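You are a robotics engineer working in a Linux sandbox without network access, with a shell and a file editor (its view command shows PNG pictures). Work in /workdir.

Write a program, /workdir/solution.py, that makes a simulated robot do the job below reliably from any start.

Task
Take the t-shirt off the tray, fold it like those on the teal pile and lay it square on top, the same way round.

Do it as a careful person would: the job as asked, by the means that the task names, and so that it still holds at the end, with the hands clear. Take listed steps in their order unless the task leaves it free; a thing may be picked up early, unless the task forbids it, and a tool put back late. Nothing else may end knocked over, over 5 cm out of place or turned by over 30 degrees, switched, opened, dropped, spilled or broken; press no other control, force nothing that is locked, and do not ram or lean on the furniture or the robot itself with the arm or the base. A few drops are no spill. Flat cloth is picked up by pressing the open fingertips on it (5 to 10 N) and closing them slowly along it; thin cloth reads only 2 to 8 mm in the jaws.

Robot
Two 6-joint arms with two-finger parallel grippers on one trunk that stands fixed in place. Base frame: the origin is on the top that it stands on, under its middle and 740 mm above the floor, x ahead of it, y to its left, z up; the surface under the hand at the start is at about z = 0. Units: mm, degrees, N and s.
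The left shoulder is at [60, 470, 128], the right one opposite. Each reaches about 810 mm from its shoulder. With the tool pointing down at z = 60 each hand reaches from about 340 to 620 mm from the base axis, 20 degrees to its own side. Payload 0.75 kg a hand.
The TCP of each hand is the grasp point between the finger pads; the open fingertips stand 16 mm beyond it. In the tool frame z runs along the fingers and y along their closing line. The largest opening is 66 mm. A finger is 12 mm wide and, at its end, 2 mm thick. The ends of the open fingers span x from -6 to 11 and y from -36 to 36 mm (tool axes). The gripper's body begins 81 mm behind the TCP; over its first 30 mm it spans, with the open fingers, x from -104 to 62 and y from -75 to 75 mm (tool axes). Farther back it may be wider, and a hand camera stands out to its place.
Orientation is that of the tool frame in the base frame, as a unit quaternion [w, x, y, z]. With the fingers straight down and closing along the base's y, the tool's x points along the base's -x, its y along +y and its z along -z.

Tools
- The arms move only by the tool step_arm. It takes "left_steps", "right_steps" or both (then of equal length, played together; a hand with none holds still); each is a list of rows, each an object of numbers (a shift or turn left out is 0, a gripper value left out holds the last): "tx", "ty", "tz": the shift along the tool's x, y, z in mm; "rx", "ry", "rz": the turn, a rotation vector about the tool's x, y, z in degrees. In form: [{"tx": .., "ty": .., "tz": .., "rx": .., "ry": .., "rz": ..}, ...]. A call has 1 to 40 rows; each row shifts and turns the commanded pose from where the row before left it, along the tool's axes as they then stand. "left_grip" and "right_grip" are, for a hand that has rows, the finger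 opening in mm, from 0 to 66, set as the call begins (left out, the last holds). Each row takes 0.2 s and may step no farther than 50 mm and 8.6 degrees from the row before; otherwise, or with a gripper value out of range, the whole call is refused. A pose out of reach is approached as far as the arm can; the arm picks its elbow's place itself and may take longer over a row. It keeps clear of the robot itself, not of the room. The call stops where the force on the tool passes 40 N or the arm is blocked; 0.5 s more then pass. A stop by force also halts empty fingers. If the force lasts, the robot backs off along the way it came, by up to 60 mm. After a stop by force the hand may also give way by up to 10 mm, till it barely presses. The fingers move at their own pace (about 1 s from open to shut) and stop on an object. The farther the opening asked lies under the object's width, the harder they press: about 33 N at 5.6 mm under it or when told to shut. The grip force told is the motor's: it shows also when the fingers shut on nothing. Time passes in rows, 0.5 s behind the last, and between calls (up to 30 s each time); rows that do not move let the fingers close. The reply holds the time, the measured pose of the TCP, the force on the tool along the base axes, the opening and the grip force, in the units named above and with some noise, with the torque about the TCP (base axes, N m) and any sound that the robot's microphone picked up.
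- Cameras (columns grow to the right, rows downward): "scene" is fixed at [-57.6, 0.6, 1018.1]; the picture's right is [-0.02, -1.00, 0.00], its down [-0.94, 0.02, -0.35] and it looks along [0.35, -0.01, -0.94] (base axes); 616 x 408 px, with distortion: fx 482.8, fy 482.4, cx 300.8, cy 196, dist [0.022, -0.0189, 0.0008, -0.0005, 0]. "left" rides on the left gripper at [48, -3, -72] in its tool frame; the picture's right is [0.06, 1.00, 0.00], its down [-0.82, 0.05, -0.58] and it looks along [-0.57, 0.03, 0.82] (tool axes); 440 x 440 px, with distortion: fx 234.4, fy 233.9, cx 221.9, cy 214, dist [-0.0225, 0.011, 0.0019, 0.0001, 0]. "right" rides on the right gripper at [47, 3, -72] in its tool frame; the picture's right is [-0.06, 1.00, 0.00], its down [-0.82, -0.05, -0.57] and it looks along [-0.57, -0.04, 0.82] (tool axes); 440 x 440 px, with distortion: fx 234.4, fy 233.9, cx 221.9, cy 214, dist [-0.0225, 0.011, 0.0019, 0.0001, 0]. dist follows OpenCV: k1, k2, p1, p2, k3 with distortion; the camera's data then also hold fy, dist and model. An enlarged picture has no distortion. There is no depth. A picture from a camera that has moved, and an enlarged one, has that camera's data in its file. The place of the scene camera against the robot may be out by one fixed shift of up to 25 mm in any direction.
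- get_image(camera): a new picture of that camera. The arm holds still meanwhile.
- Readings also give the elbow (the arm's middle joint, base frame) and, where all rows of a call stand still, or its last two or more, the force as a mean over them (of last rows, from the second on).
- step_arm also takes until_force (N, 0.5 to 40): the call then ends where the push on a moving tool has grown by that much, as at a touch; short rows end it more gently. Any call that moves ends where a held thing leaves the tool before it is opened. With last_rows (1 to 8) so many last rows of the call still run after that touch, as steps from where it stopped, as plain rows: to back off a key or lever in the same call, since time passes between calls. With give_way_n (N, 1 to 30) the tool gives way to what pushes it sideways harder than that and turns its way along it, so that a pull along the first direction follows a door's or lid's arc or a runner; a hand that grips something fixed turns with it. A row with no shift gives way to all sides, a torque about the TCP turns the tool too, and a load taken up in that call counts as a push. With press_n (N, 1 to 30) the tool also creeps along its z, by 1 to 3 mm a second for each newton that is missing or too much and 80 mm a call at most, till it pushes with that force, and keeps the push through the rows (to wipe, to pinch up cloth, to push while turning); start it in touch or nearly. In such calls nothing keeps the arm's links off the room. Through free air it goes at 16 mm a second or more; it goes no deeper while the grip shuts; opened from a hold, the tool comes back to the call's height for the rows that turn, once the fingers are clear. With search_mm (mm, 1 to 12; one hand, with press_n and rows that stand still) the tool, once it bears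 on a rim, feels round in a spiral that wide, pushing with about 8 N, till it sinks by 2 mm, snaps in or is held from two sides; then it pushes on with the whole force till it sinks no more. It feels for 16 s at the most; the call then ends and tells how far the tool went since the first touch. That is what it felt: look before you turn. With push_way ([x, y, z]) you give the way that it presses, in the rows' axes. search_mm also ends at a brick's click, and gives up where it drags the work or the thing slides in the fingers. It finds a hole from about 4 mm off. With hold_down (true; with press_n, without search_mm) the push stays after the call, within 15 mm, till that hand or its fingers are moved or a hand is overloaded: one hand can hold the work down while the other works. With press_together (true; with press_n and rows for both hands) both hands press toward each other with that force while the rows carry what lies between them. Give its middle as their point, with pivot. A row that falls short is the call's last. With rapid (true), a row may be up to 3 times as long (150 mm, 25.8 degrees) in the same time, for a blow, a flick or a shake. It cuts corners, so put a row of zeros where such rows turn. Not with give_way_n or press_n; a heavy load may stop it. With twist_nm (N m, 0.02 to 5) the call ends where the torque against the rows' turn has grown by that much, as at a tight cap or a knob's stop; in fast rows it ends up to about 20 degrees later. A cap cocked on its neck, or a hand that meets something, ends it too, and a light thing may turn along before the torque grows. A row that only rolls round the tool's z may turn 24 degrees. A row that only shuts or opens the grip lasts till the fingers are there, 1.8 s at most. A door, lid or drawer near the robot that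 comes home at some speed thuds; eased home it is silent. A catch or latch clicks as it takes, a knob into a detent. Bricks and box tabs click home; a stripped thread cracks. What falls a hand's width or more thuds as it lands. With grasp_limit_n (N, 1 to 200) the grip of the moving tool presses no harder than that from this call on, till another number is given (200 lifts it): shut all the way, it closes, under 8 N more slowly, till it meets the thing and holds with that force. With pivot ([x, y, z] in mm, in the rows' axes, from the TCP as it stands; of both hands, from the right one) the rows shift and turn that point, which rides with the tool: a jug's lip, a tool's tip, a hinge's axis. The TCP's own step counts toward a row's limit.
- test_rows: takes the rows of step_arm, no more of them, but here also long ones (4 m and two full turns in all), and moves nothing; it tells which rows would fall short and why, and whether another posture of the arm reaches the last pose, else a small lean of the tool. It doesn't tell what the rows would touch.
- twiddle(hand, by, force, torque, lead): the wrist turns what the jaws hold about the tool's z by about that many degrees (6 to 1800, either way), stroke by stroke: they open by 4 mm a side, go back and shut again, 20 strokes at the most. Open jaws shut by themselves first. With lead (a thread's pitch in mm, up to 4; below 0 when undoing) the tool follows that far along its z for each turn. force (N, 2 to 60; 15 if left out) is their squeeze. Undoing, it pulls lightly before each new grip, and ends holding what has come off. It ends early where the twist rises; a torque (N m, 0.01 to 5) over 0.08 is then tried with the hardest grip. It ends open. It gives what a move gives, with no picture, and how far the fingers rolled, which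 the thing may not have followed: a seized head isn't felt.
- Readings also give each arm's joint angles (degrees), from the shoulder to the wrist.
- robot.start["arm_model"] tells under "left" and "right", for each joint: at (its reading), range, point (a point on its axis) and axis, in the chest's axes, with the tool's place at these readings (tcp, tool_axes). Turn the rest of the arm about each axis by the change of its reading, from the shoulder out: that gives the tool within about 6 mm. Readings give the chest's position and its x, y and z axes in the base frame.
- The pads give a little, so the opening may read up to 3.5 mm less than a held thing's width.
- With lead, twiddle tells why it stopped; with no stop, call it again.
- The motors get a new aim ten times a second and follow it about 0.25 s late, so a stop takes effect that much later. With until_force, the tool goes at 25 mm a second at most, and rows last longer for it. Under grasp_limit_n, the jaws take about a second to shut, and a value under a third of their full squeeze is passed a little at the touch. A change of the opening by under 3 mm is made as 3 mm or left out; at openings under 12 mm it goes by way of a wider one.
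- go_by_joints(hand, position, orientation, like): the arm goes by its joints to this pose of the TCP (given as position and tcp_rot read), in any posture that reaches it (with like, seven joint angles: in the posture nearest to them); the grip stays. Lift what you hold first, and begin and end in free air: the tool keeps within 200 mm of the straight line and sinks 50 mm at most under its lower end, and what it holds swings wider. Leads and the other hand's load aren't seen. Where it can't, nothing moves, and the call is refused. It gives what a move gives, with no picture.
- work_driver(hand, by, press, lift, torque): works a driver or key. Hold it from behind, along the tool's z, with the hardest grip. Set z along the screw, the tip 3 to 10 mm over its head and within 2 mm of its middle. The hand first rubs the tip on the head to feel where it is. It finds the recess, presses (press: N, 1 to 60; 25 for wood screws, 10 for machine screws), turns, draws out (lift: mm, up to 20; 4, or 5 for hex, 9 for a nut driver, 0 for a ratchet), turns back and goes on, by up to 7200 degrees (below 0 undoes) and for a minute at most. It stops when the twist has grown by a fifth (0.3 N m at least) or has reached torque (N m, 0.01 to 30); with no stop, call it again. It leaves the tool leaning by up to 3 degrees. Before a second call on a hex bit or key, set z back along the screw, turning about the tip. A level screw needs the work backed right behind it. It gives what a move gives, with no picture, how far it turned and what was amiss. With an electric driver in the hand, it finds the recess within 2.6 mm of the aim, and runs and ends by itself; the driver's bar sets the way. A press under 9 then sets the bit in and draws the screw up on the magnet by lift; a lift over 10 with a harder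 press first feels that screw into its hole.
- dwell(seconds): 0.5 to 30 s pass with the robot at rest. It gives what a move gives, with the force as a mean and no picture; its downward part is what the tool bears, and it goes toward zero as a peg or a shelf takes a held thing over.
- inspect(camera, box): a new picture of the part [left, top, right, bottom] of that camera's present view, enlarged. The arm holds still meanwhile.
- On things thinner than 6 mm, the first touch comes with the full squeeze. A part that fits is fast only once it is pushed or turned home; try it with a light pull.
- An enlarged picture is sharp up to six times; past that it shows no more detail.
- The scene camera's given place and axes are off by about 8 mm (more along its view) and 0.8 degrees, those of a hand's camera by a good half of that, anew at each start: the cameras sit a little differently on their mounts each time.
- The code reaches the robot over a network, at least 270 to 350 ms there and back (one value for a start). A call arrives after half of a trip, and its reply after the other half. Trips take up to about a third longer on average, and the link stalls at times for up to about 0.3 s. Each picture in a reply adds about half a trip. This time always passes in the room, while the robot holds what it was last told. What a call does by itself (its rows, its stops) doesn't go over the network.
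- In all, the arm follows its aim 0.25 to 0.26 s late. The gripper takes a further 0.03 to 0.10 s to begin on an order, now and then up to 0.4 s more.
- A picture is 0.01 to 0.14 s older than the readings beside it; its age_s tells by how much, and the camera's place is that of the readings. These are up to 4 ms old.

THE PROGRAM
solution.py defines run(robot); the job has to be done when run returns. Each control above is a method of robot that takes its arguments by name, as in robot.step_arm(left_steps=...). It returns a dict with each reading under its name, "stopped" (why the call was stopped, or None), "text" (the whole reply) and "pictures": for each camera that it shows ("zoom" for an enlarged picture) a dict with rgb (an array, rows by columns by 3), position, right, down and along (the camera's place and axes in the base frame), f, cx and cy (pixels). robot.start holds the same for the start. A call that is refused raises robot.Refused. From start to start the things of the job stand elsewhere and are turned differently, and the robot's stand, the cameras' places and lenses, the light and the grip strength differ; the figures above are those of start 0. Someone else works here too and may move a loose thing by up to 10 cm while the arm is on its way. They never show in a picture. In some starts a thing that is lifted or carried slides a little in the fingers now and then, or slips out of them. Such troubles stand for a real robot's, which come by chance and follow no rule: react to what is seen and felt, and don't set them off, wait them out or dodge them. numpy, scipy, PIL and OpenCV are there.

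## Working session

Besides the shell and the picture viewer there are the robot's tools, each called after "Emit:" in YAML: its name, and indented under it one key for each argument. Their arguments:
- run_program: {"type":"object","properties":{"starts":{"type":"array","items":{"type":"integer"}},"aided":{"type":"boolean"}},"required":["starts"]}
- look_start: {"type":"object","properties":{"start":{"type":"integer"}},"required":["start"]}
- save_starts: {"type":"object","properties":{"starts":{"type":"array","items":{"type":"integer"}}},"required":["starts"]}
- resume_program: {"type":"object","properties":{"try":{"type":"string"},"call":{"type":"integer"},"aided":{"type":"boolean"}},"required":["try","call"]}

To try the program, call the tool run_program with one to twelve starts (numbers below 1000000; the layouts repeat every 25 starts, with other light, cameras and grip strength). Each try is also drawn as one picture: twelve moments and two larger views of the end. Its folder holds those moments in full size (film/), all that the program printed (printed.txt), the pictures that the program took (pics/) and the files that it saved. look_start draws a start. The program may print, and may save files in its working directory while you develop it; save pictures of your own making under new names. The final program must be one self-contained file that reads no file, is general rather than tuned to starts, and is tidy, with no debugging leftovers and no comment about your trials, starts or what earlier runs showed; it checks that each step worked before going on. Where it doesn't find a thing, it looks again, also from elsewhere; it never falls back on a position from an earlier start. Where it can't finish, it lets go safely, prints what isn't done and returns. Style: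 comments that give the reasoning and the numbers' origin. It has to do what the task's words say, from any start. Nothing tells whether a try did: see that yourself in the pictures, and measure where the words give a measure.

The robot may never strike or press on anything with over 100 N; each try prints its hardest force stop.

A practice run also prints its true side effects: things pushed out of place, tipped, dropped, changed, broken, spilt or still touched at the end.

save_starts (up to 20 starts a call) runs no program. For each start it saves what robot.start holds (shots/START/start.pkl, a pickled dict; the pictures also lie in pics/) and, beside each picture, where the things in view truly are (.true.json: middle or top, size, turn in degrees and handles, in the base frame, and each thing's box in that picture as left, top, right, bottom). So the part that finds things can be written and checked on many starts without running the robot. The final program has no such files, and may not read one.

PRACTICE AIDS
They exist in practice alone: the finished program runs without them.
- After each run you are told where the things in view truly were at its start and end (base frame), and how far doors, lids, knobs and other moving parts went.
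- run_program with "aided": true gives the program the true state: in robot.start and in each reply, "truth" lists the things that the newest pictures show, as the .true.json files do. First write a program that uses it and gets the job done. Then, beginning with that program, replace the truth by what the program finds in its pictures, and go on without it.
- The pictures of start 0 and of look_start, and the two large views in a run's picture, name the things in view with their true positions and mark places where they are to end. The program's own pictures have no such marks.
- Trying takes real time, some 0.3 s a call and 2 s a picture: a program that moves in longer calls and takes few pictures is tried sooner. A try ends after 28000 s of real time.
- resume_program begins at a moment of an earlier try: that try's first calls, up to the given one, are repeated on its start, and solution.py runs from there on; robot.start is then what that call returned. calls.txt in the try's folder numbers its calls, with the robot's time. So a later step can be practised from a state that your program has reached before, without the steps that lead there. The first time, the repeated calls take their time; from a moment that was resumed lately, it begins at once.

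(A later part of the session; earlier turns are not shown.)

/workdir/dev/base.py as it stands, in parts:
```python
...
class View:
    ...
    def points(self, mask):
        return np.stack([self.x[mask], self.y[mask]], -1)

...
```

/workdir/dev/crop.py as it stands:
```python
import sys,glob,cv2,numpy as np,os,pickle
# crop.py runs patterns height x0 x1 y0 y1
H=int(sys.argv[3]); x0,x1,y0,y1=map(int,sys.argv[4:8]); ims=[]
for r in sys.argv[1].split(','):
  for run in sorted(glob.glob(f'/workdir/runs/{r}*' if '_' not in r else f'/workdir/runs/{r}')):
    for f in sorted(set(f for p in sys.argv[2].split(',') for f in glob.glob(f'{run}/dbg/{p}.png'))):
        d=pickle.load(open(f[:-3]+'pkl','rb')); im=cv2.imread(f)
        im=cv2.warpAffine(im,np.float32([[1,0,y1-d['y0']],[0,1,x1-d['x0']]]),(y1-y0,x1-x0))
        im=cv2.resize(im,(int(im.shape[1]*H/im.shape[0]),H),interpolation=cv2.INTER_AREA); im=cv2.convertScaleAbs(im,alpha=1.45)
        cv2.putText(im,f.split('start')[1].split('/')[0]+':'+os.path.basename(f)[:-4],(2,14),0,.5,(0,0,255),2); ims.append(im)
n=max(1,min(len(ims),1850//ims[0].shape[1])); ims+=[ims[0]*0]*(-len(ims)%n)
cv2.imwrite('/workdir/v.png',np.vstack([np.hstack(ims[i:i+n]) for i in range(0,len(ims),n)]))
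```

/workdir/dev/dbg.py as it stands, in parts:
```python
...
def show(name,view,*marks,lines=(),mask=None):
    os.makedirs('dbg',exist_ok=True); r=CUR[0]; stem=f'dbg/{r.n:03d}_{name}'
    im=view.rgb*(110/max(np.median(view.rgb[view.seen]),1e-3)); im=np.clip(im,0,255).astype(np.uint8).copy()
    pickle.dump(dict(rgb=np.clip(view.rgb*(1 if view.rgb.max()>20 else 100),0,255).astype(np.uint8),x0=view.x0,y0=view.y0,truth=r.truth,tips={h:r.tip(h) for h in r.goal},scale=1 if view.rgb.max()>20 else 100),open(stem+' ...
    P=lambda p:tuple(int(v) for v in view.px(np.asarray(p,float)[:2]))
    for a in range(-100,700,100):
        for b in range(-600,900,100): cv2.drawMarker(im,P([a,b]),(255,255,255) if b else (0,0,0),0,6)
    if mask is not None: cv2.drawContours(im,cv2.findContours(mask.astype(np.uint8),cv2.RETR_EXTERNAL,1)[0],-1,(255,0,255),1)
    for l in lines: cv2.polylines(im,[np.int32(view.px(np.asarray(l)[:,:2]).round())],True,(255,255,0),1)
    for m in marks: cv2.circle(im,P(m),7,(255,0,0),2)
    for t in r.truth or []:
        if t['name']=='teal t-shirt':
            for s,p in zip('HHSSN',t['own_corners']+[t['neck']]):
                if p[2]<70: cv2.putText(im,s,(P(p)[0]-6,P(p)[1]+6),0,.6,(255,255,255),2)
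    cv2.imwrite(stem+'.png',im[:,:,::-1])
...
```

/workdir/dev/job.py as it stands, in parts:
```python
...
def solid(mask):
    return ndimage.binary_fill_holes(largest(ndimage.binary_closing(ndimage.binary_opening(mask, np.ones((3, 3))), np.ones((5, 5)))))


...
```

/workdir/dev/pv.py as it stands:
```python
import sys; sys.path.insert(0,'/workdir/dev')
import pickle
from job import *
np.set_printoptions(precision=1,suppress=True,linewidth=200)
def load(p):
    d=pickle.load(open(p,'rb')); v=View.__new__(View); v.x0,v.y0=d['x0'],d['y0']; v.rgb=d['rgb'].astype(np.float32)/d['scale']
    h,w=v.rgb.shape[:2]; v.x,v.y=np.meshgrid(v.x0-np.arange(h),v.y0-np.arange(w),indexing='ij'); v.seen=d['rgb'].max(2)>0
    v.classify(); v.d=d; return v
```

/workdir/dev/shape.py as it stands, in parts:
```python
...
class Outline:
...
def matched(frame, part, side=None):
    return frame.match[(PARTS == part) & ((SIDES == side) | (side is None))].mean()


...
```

View /workdir/v.png

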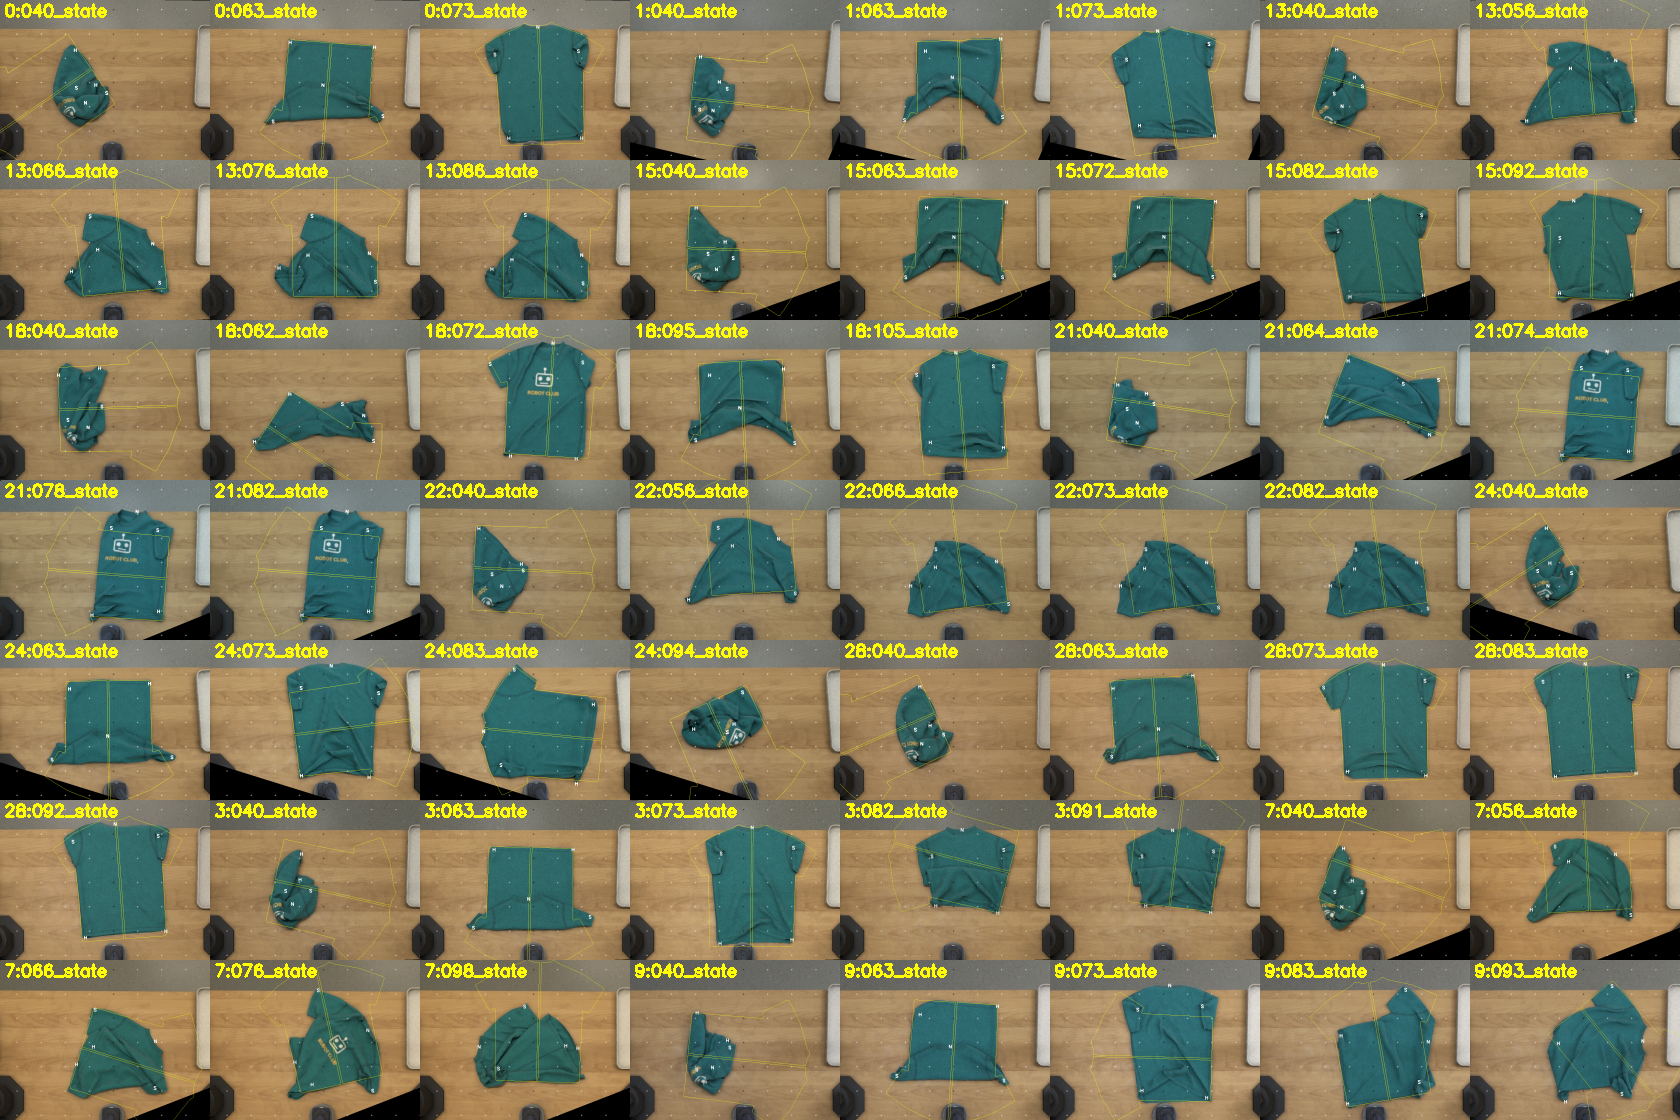

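```bash
cd /workdir; python3 dev/crop.py 022_start0,022_start1 '*073_state,*raked,*side,*packet,*hang' 430 20 600 -330 400; sed -n '/CK flat/,$p' runs/022_start0/log.txt | cut -c1-190 | sed 's/ [0-9]*s [0-9]*r\]/]/g' | head -60
```

```text
[73] CK flat call 73 {'own_corners': [[70, -199, 24], [70, 103, 23], [415, 160, 23], [429, -186, 27]], 'neck': [529, -17, -5], 'lies_open': 0.93, 'top_z': 31}
[74]    l [405.6 108.4  16.1] F[ 1.  -1.3  3.7] g59.7/0 r [ 417.5 -156.    17.1] F[2.5 1.8 3. ] g59.7/0
[75]    l [405.6 108.    6.3] F[ 2.  -1.5  3.1] g59.7/0 r [ 417.1 -156.1    8.9] F[2.  2.  3.8] g59.7/0
[76]    l [398.  199.7   3.4] F[  7.1 -10.4   4.1] g59.4/0 r [ 418.  -249.7    7.5] F[7.  8.8 4.4] g59.7/0
[77]    l [295.8 542.4 233.6] F[ 0.3 -0.7 -5.7] g59.7/0 r [ 297.6 -544.6  235.4] F[ 0.4  0.8 -6.7] g59.7/0
[78] CK raked call 78 {'own_corners': [[78, -199, 24], [70, 108, 22], [402, 241, 6], [439, -287, 6]], 'neck': [520, -12, 2], 'lies_open': 0.96, 'top_z': 26}
[78] side left {'left': array([123.5, 255. ]), 'right': array([454.6, 144. ])}
[79]    l [398.8 251.2  25.4] F[ 1.6 -0.4  3.2] g31.6/0 r [ 81.2 104.2  22.3] F[-0.4  1.3  5.9] g31.6/0
[80]    l [398.9 245.2  14. ] F[0.5 0.  4. ] g31.6/0 r [ 81.1 105.6  22.1] F[ 0.  -2.8  8.5] g31.6/0
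[81]    l [400.2 238.3   6.8] F[-2.2  2.4  8.2] g2.0/33 r [ 83.2 106.3  21.8] F[1.4 1.3 8.3] g2.6/11
[82]    l [412.1 -37.8  18.7] F[-3.8  5.6  1. ] g2.0/33 r [76.3 32.5 31.7] F[2.2 6.8 0.8] g2.3/10
[83]    l [412.7 -38.1  16.2] F[-9.1 13.9 -0.8] g29.9/0 r [76.5 32.2 31.5] F[ 0.6  5.5 -0.6] g30.4/0
[84]    l [301.2 536.9 229.1] F[ 0.5 -0.7 -4.9] g29.9/0 r [ 296.5 -536.9  239.7] F[-5.4  2.4 -5.7] g30.4/0
[85] side right {'right': array([114.4, 256.8]), 'left': array([455.9, 166.5])}
[86]    l [  89.5 -193.1   14. ] F[ 0.3 -3.   2. ] g33.1/0 r [ 434.7 -273.9   22. ] F[2.2 0.9 3.8] g30.4/0
[87]    l [  87.9 -201.1    3.5] F[-1.3 14.1  5.5] g31.9/0 r [ 434.2 -269.5    8.5] F[-1.4 -4.1 13.5] g31.9/0
[88]    l [  88.1 -206.7    3.3] F[-0.2 12.1  7.8] g2.9/10 r [ 434.8 -268.5    7.7] F[-3.3 -3.8  7.9] g4.1/5
[89]    l [ 78.7 -76.5   8.3] F[ 2.4 -9.1  2. ] g2.9/10 r [418.4  12.3  22.5] F[ -6.6 -11.2   1.1] g4.1/6
[90]    l [ 77.7 -75.    7.9] F[ 0.8 -7.3  3.2] g29.6/0 r [419.8  13.1  22.4] F[-1.9 -3.2  2.5] g29.9/0
[91]    l [301.4 532.  232.2] F[-4.3 -2.3 -4.9] g29.9/0 r [ 300.1 -537.4  229.5] F[-1.5  0.4 -5.3] g30.2/0
[92] CK sides call 92 {'own_corners': [[55, -87, 20], [50, 39, 7], [401, -42, 11], [427, 0, 29]], 'neck': [510, -10, 2], 'lies_open': 0.48, 'top_z': 38}
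[92] strip [[-91.0, 104.0], [-94.0, 100.0], [-96.0, 97.0], [-97.0, 84.0], [-100.0, 74.0]]
[92] hem {'left': np.float64(471.2656020931826), 'right': np.float64(460.5161692400874)}
[93]    l [59.4 54.3 16.4] F[-0.2 -1.7  3.1] g36.0/0 r [ 78.7 -92.1  19.5] F[0.2 1.8 4.1] g36.0/0
[94]    l [58.8 53.9  4. ] F[0.7 6.6 4.7] g36.0/1 r [ 79.4 -91.2  18.5] F[-0.5 -1.8  9. ] g36.0/0
[95]    l [58.4 48.3  3.6] F[0.2 7.8 8.7] g2.6/33 r [ 80.3 -90.5  18.1] F[ 0.7 -4.6 10.2] g2.3/32
[96]    l [484.4  60.3  21.1] F[-6.7  3.7  1. ] g2.6/33 r [484.3 -90.3  33.5] F[-5.  -3.   2.1] g2.3/32
[97]    l [486.1  59.4  21.3] F[-1.9  1.7  1.2] g29.6/0 r [485.5 -90.4  31.4] F[-1.6 -1.1  1.2] g30.2/0
[98]    l [530.9  60.3  64.4] F[-5.8  2.4 -3.3] g29.6/0 r [530.  -86.8  81.6] F[-9.6 -4.4 -2.2] g30.2/0
[99]    l [298.3 537.7 228.4] F[ 0.5 -0.3 -4.9] g29.6/0 r [ 301.1 -538.6  229.6] F[ 1.  -0.1 -4.5] g30.2/0
[100] packet [412.7 -18.9] 3.106027199508219 [228.  203.1] fill 0.9182392239582461
[100] CK half call 100 {'own_corners': [[475, -20, 4], [508, 43, 7], [401, -42, 10], [430, 2, 26]], 'neck': [510, -10, 2], 'lies_open': 0.25, 'top_z': 53}
[101]    l [311.  728.9  14.4] F[1.  2.4 3.3] g65.5/0
[102]    l [310.  726.8   9.2] F[2.2 3.4 2.3] g65.5/0
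[103]    l [306.  337.4  25.6] F[-5.5  1.4  1.9] g65.5/0
[104]    l [308.2 379.3 158.6] F[ 0.7 -1.9 -4.3] g65.5/0
[105]    l [297.1 537.7 236.2] F[-4.8 -1.1 -5.5] g65.5/0
[106] pile here [313.  286.6] 0.0 [236. 271.]
[106] [([320.0, 433.0, 10.0], 83.0), ([313.0, 224.0, 21.0], 90.0)]
[106] CK pile call 106 {'own_corners': [[475, -20, 4], [508, 43, 7], [401, -42, 10], [430, 2, 26]], 'neck': [510, -10, 2], 'lies_open': 0.25, 'top_z': 53}
[107]    l [311.   50.8  33.8] F[ 0.6 -0.7  2.6] g45.5/0 r [ 311.6 -101.2   30.8] F[2.4 1.3 2.5] g46.1/0
[108]    l [310.   50.8  24.1] F[-3.2  4.9  1.6] g45.5/0 r [ 311.2 -101.2   25.3] F[-2.8 -3.4  5.4] g46.1/0
[109]    l [329.8  49.1  18.9] F[-4.7  6.1  3.6] g45.5/0 r [ 325.6 -102.7   25.8] F[-4.4 -5.3  3.3] g46.1/0
[110]    l [338.4  41.   11.7] F[-4.9  5.2  5.9] g4.9/33 r [332.9 -95.9  15.6] F[-5.  -5.9  5.5] g6.7/18
[111]    l [409.4  46.2 315.7] F[-7.8  5.4 -8.3] g4.6/32 r [ 408.7 -103.   324.8] F[-11.3  -6.2  -9.5] g6.4/17
[112]    l [149.3 360.8 255.7] F[2.4 2.5 5.4] g4.6/33 r [156.2 215.4 253.7] F[ -0.7 -10.5  -4.1] g6.4/17
[114]    l [403.2 358.   64.6] F[-6.7 -0.5  1.4] g4.6/33 r [411.4 213.5  68.6] F[-2.1 -4.2  4.5] g6.4/17
[115]    l [404.8 358.7  64. ] F[-6.7 -0.7 -0.2] g33.6/0 r [415.  211.7  64.7] F[-6.2 -8.9  2.2] g34.5/0
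[115] Traceback (most recent call last):
  File "solution.py", line 6, in run
    try: go(robot)
         ~~^^^^^^^
  File "solution.py", line 24, in go
    j.place(*pk)
    ~~~~~~~^^^^^
  File "/workdir/dev/job.py", line 382, in place
    self.move(over(length + 45, 22), over(length + 50, 80), step=15)
    ~~~~~~~~~^^^^^^^^^^^^^^^^^^^^^^^^^^^^^^^^^^^^^^^^^^^^^^^^^^^^^^^
  File "/workdir/dev/base.py", line 258, in move
    paths, ends = self.plan(legs, step)
```

View /workdir/v.png

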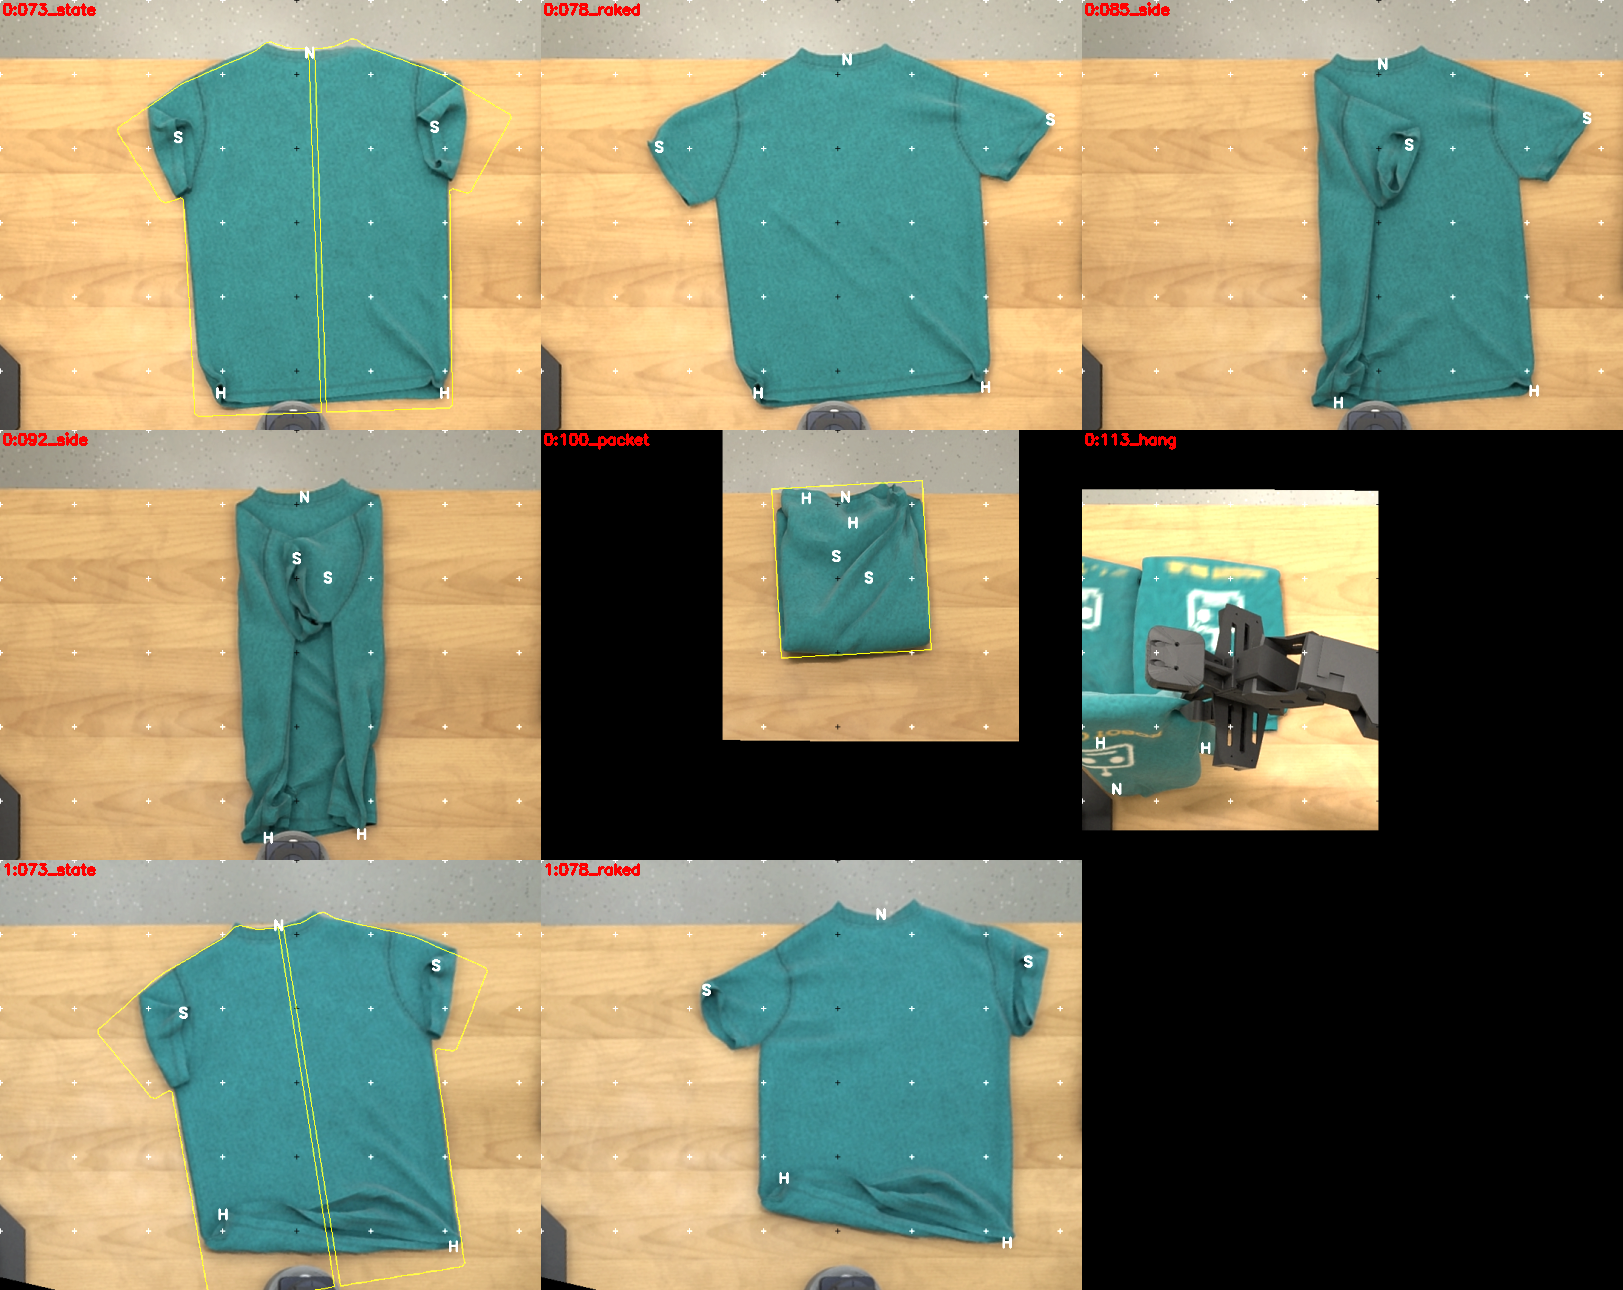

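View /workdir/runs/022_start0/film.png

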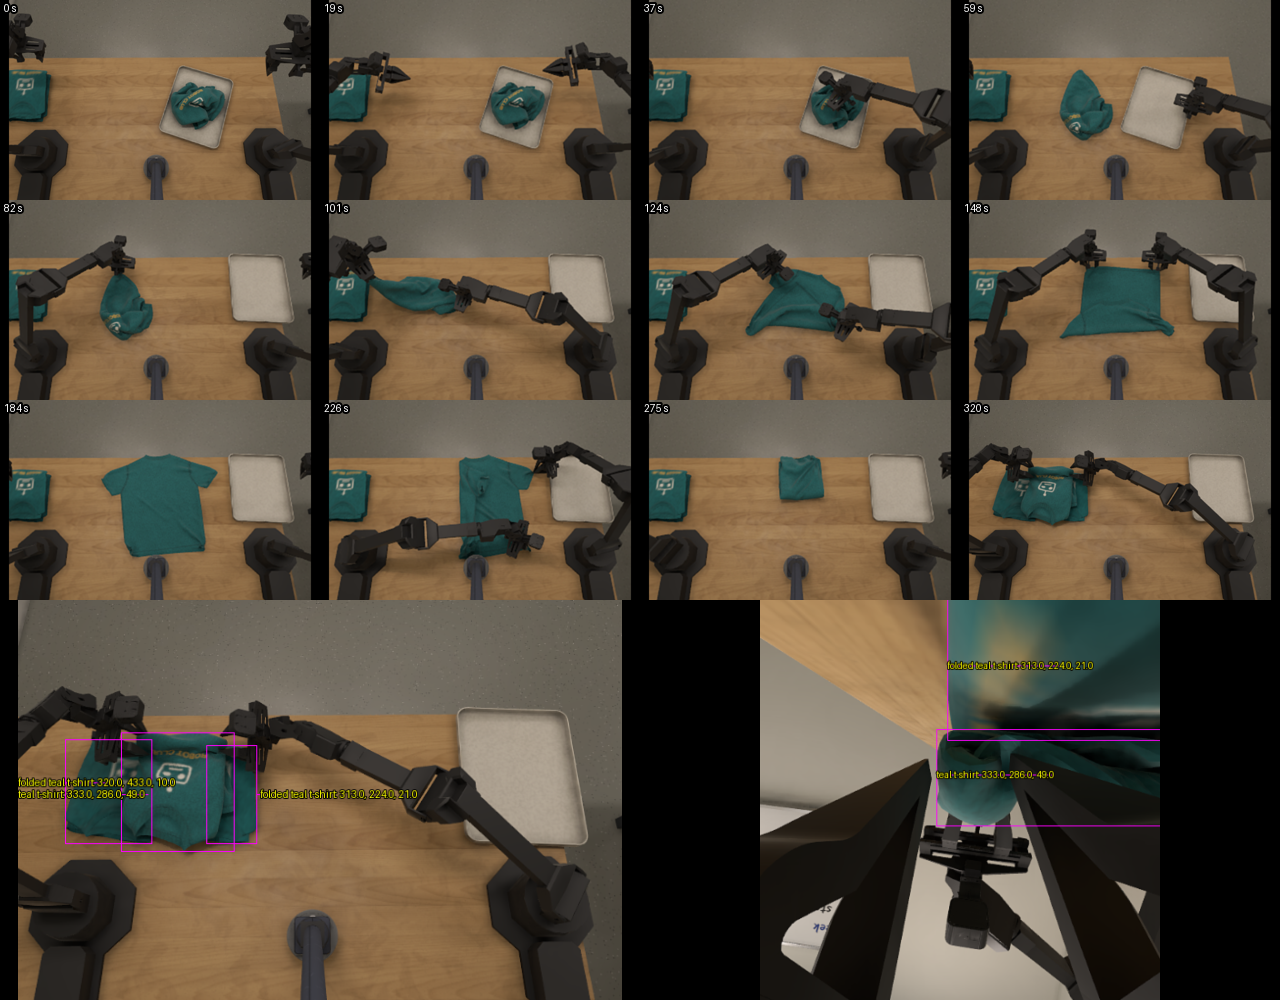

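```bash
cd /workdir; cat > dev/t2.py <<'E'
from pv import *
import glob
rows=[]
for f in sorted(glob.glob('/workdir/runs/02[12]*/dbg/*state.pkl')):
    v=load(f); mask=solid(v.teal&(v.y<440))
    if mask.sum()<60000: continue
    t=[t for t in v.d['truth'] if t['name']=='teal t-shirt'][0]; H=np.array(t['own_corners'])[:2,:2]
    o=Outline(v,mask); hem=o.fit(BOTTOM,8); c=np.array([hem.xy(LENGTH,s*HALF) for s in (1,-1)])
    err=min(np.linalg.norm(c-H,axis=1).max(),np.linalg.norm(c[::-1]-H,axis=1).max())
    uv=hem.uv(v.points(mask))
    out=((uv[:,0]>LENGTH-150)&((np.abs(uv[:,1])>HALF+12)|(uv[:,0]>LENGTH+12))).sum()
    hips=sorted(matched(hem,'hip',s) for s in (1,-1))
    rows.append((err,f"{f.split('runs/')[1].replace('/dbg/',' ')[:-10]:18s} err {err:4.0f} hem {matched(hem,'hem'):.2f} hips {hips[0]:.2f} {hips[1]:.2f} out {out:5d} area {mask.sum()//1000} ang {hem.angle:.0f}"))
for r in sorted(rows): print(r[1])
E
cd dev; python3 t2.py
```

```text
021_start3 059     err    2 hem 0.97 hips 0.99 0.99 out     0 area 124 ang -5
021_start0 059     err    6 hem 0.99 hips 0.99 0.99 out     0 area 122 ang -3
022_start28 092    err   12 hem 0.98 hips 0.94 0.95 out     0 area 165 ang -175
022_start0 063     err   13 hem 0.99 hips 0.97 1.00 out     0 area 117 ang -4
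021_start1 059     err   14 hem 0.95 hips 0.86 0.86 out     0 area 125 ang 2
022_start28 083    err   14 hem 0.99 hips 0.94 0.96 out     0 area 165 ang -176
021_start0 070     err   15 hem 0.95 hips 0.91 0.92 out     0 area 171 ang -173
021_start3 070     err   16 hem 0.93 hips 0.84 0.88 out     0 area 171 ang -180
021_start15 070    err   17 hem 0.95 hips 0.87 0.93 out     0 area 163 ang -178
021_start9 059     err   20 hem 0.94 hips 0.82 0.85 out     0 area 131 ang 1
021_start18 059    err   22 hem 0.91 hips 0.79 0.81 out     0 area 125 ang -3
021_start15 059    err   24 hem 0.91 hips 0.80 0.85 out     0 area 127 ang -0
022_start3 063     err   25 hem 0.92 hips 0.93 0.98 out     0 area 127 ang -1
021_start1 070     err   25 hem 0.96 hips 0.91 0.92 out     0 area 161 ang -181
021_start18 070    err   26 hem 0.90 hips 0.80 0.87 out     0 area 162 ang -182
021_start9 081     err   30 hem 0.89 hips 0.65 0.74 out     0 area 172 ang -178
022_start28 073    err   31 hem 0.89 hips 0.80 0.84 out     0 area 174 ang 181
021_start9 070     err   31 hem 0.93 hips 0.49 0.68 out     0 area 165 ang 179
021_start7 059     err   32 hem 0.84 hips 0.00 0.98 out    21 area 98 ang 70
022_start28 063    err   32 hem 0.85 hips 0.86 0.92 out     0 area 120 ang 4
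022_start24 083    err   34 hem 0.78 hips 0.57 0.77 out     0 area 162 ang -102
022_start24 063    err   36 hem 0.92 hips 0.87 0.97 out     0 area 127 ang 1
022_start0 073     err   39 hem 0.83 hips 0.36 0.73 out     0 area 168 ang -178
021_start7 073     err   46 hem 0.81 hips 0.00 0.97 out   188 area 99 ang 67
021_start7 087     err   46 hem 0.80 hips 0.00 0.99 out   223 area 99 ang 65
022_start15 092    err   47 hem 0.77 hips 0.14 0.64 out    14 area 143 ang 178
021_start7 066     err   47 hem 0.78 hips 0.00 0.98 out   231 area 99 ang 65
022_start15 082    err   49 hem 0.86 hips 0.48 0.73 out     0 area 152 ang 182
021_start7 080     err   50 hem 0.80 hips 0.00 0.99 out   237 area 99 ang 66
022_start18 072    err   53 hem 0.86 hips 0.03 0.98 out     0 area 158 ang 176
022_start1 063     err   55 hem 0.83 hips 0.88 0.88 out     0 area 95 ang 2
022_start15 063    err   56 hem 0.89 hips 0.78 0.81 out     0 area 106 ang -2
022_start15 072    err   58 hem 0.83 hips 0.73 0.76 out     0 area 104 ang -2
022_start1 073     err   63 hem 0.92 hips 0.74 0.75 out     0 area 158 ang -179
022_start9 063     err   66 hem 0.81 hips 0.64 0.93 out     0 area 118 ang -3
022_start18 105    err   67 hem 0.93 hips 0.39 0.83 out     0 area 147 ang 178
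022_start18 095    err   68 hem 0.84 hips 0.56 0.81 out     0 area 104 ang 3
022_start21 064    err   76 hem 0.79 hips 0.00 0.90 out     0 area 96 ang 69
022_start3 091     err   76 hem 0.74 hips 0.22 0.82 out     0 area 108 ang 173
022_start18 062    err   91 hem 0.66 hips 0.00 0.95 out    77 area 65 ang 57
022_start7 066     err  164 hem 0.85 hips 0.11 0.95 out   453 area 99 ang 73
022_start7 076     err  298 hem 0.59 hips 0.54 0.78 out  4752 area 111 ang -167
022_start21 082    err  312 hem 0.95 hips 0.00 0.96 out  9114 area 121 ang -95
022_start21 078    err  312 hem 0.95 hips 0.00 0.96 out  9109 area 121 ang -95
022_start21 074    err  312 hem 0.95 hips 0.00 0.97 out  9110 area 121 ang -95
022_start22 056    err  321 hem 0.81 hips 0.00 0.84 out 10237 area 108 ang -176
022_start13 056    err  324 hem 0.81 hips 0.00 0.85 out 12098 area 106 ang -174
022_start7 098     err  326 hem 0.83 hips 0.00 0.66 out 10895 area 107 ang -182
022_start7 056     err  327 hem 0.79 hips 0.02 0.97 out  6782 area 97 ang 183
022_start13 066    err  328 hem 0.82 hips 0.04 0.87 out  4701 area 101 ang -174
022_start22 066    err  333 hem 0.61 hips 0.00 0.96 out  7641 area 93 ang -172
022_start22 082    err  333 hem 0.58 hips 0.00 0.96 out  8747 area 94 ang -172
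022_start22 073    err  334 hem 0.58 hips 0.00 0.97 out  8282 area 94 ang -172
022_start13 076    err  335 hem 0.91 hips 0.03 0.76 out  5530 area 101 ang 180
022_start9 073     err  336 hem 0.93 hips 0.00 0.99 out 16232 area 158 ang -92
022_start3 073     err  345 hem 0.93 hips 0.00 0.94 out 15881 area 162 ang 95
022_start9 093     err  345 hem 0.60 hips 0.00 0.80 out  5831 area 132 ang 40
022_start24 073    err  347 hem 0.95 hips 0.00 0.90 out 12213 area 155 ang 97
022_start9 083     err  349 hem 0.82 hips 0.25 0.85 out   488 area 139 ang -170
022_start3 082     err  350 hem 0.78 hips 0.00 0.88 out     0 area 108 ang -104
022_start13 086    err  355 hem 0.88 hips 0.00 0.63 out  6064 area 105 ang 178
```

```bash
cd /workdir; python3 dev/crop.py 021,022 '*diag' 215 80 560 -330 330
```

```text
(no output)
```

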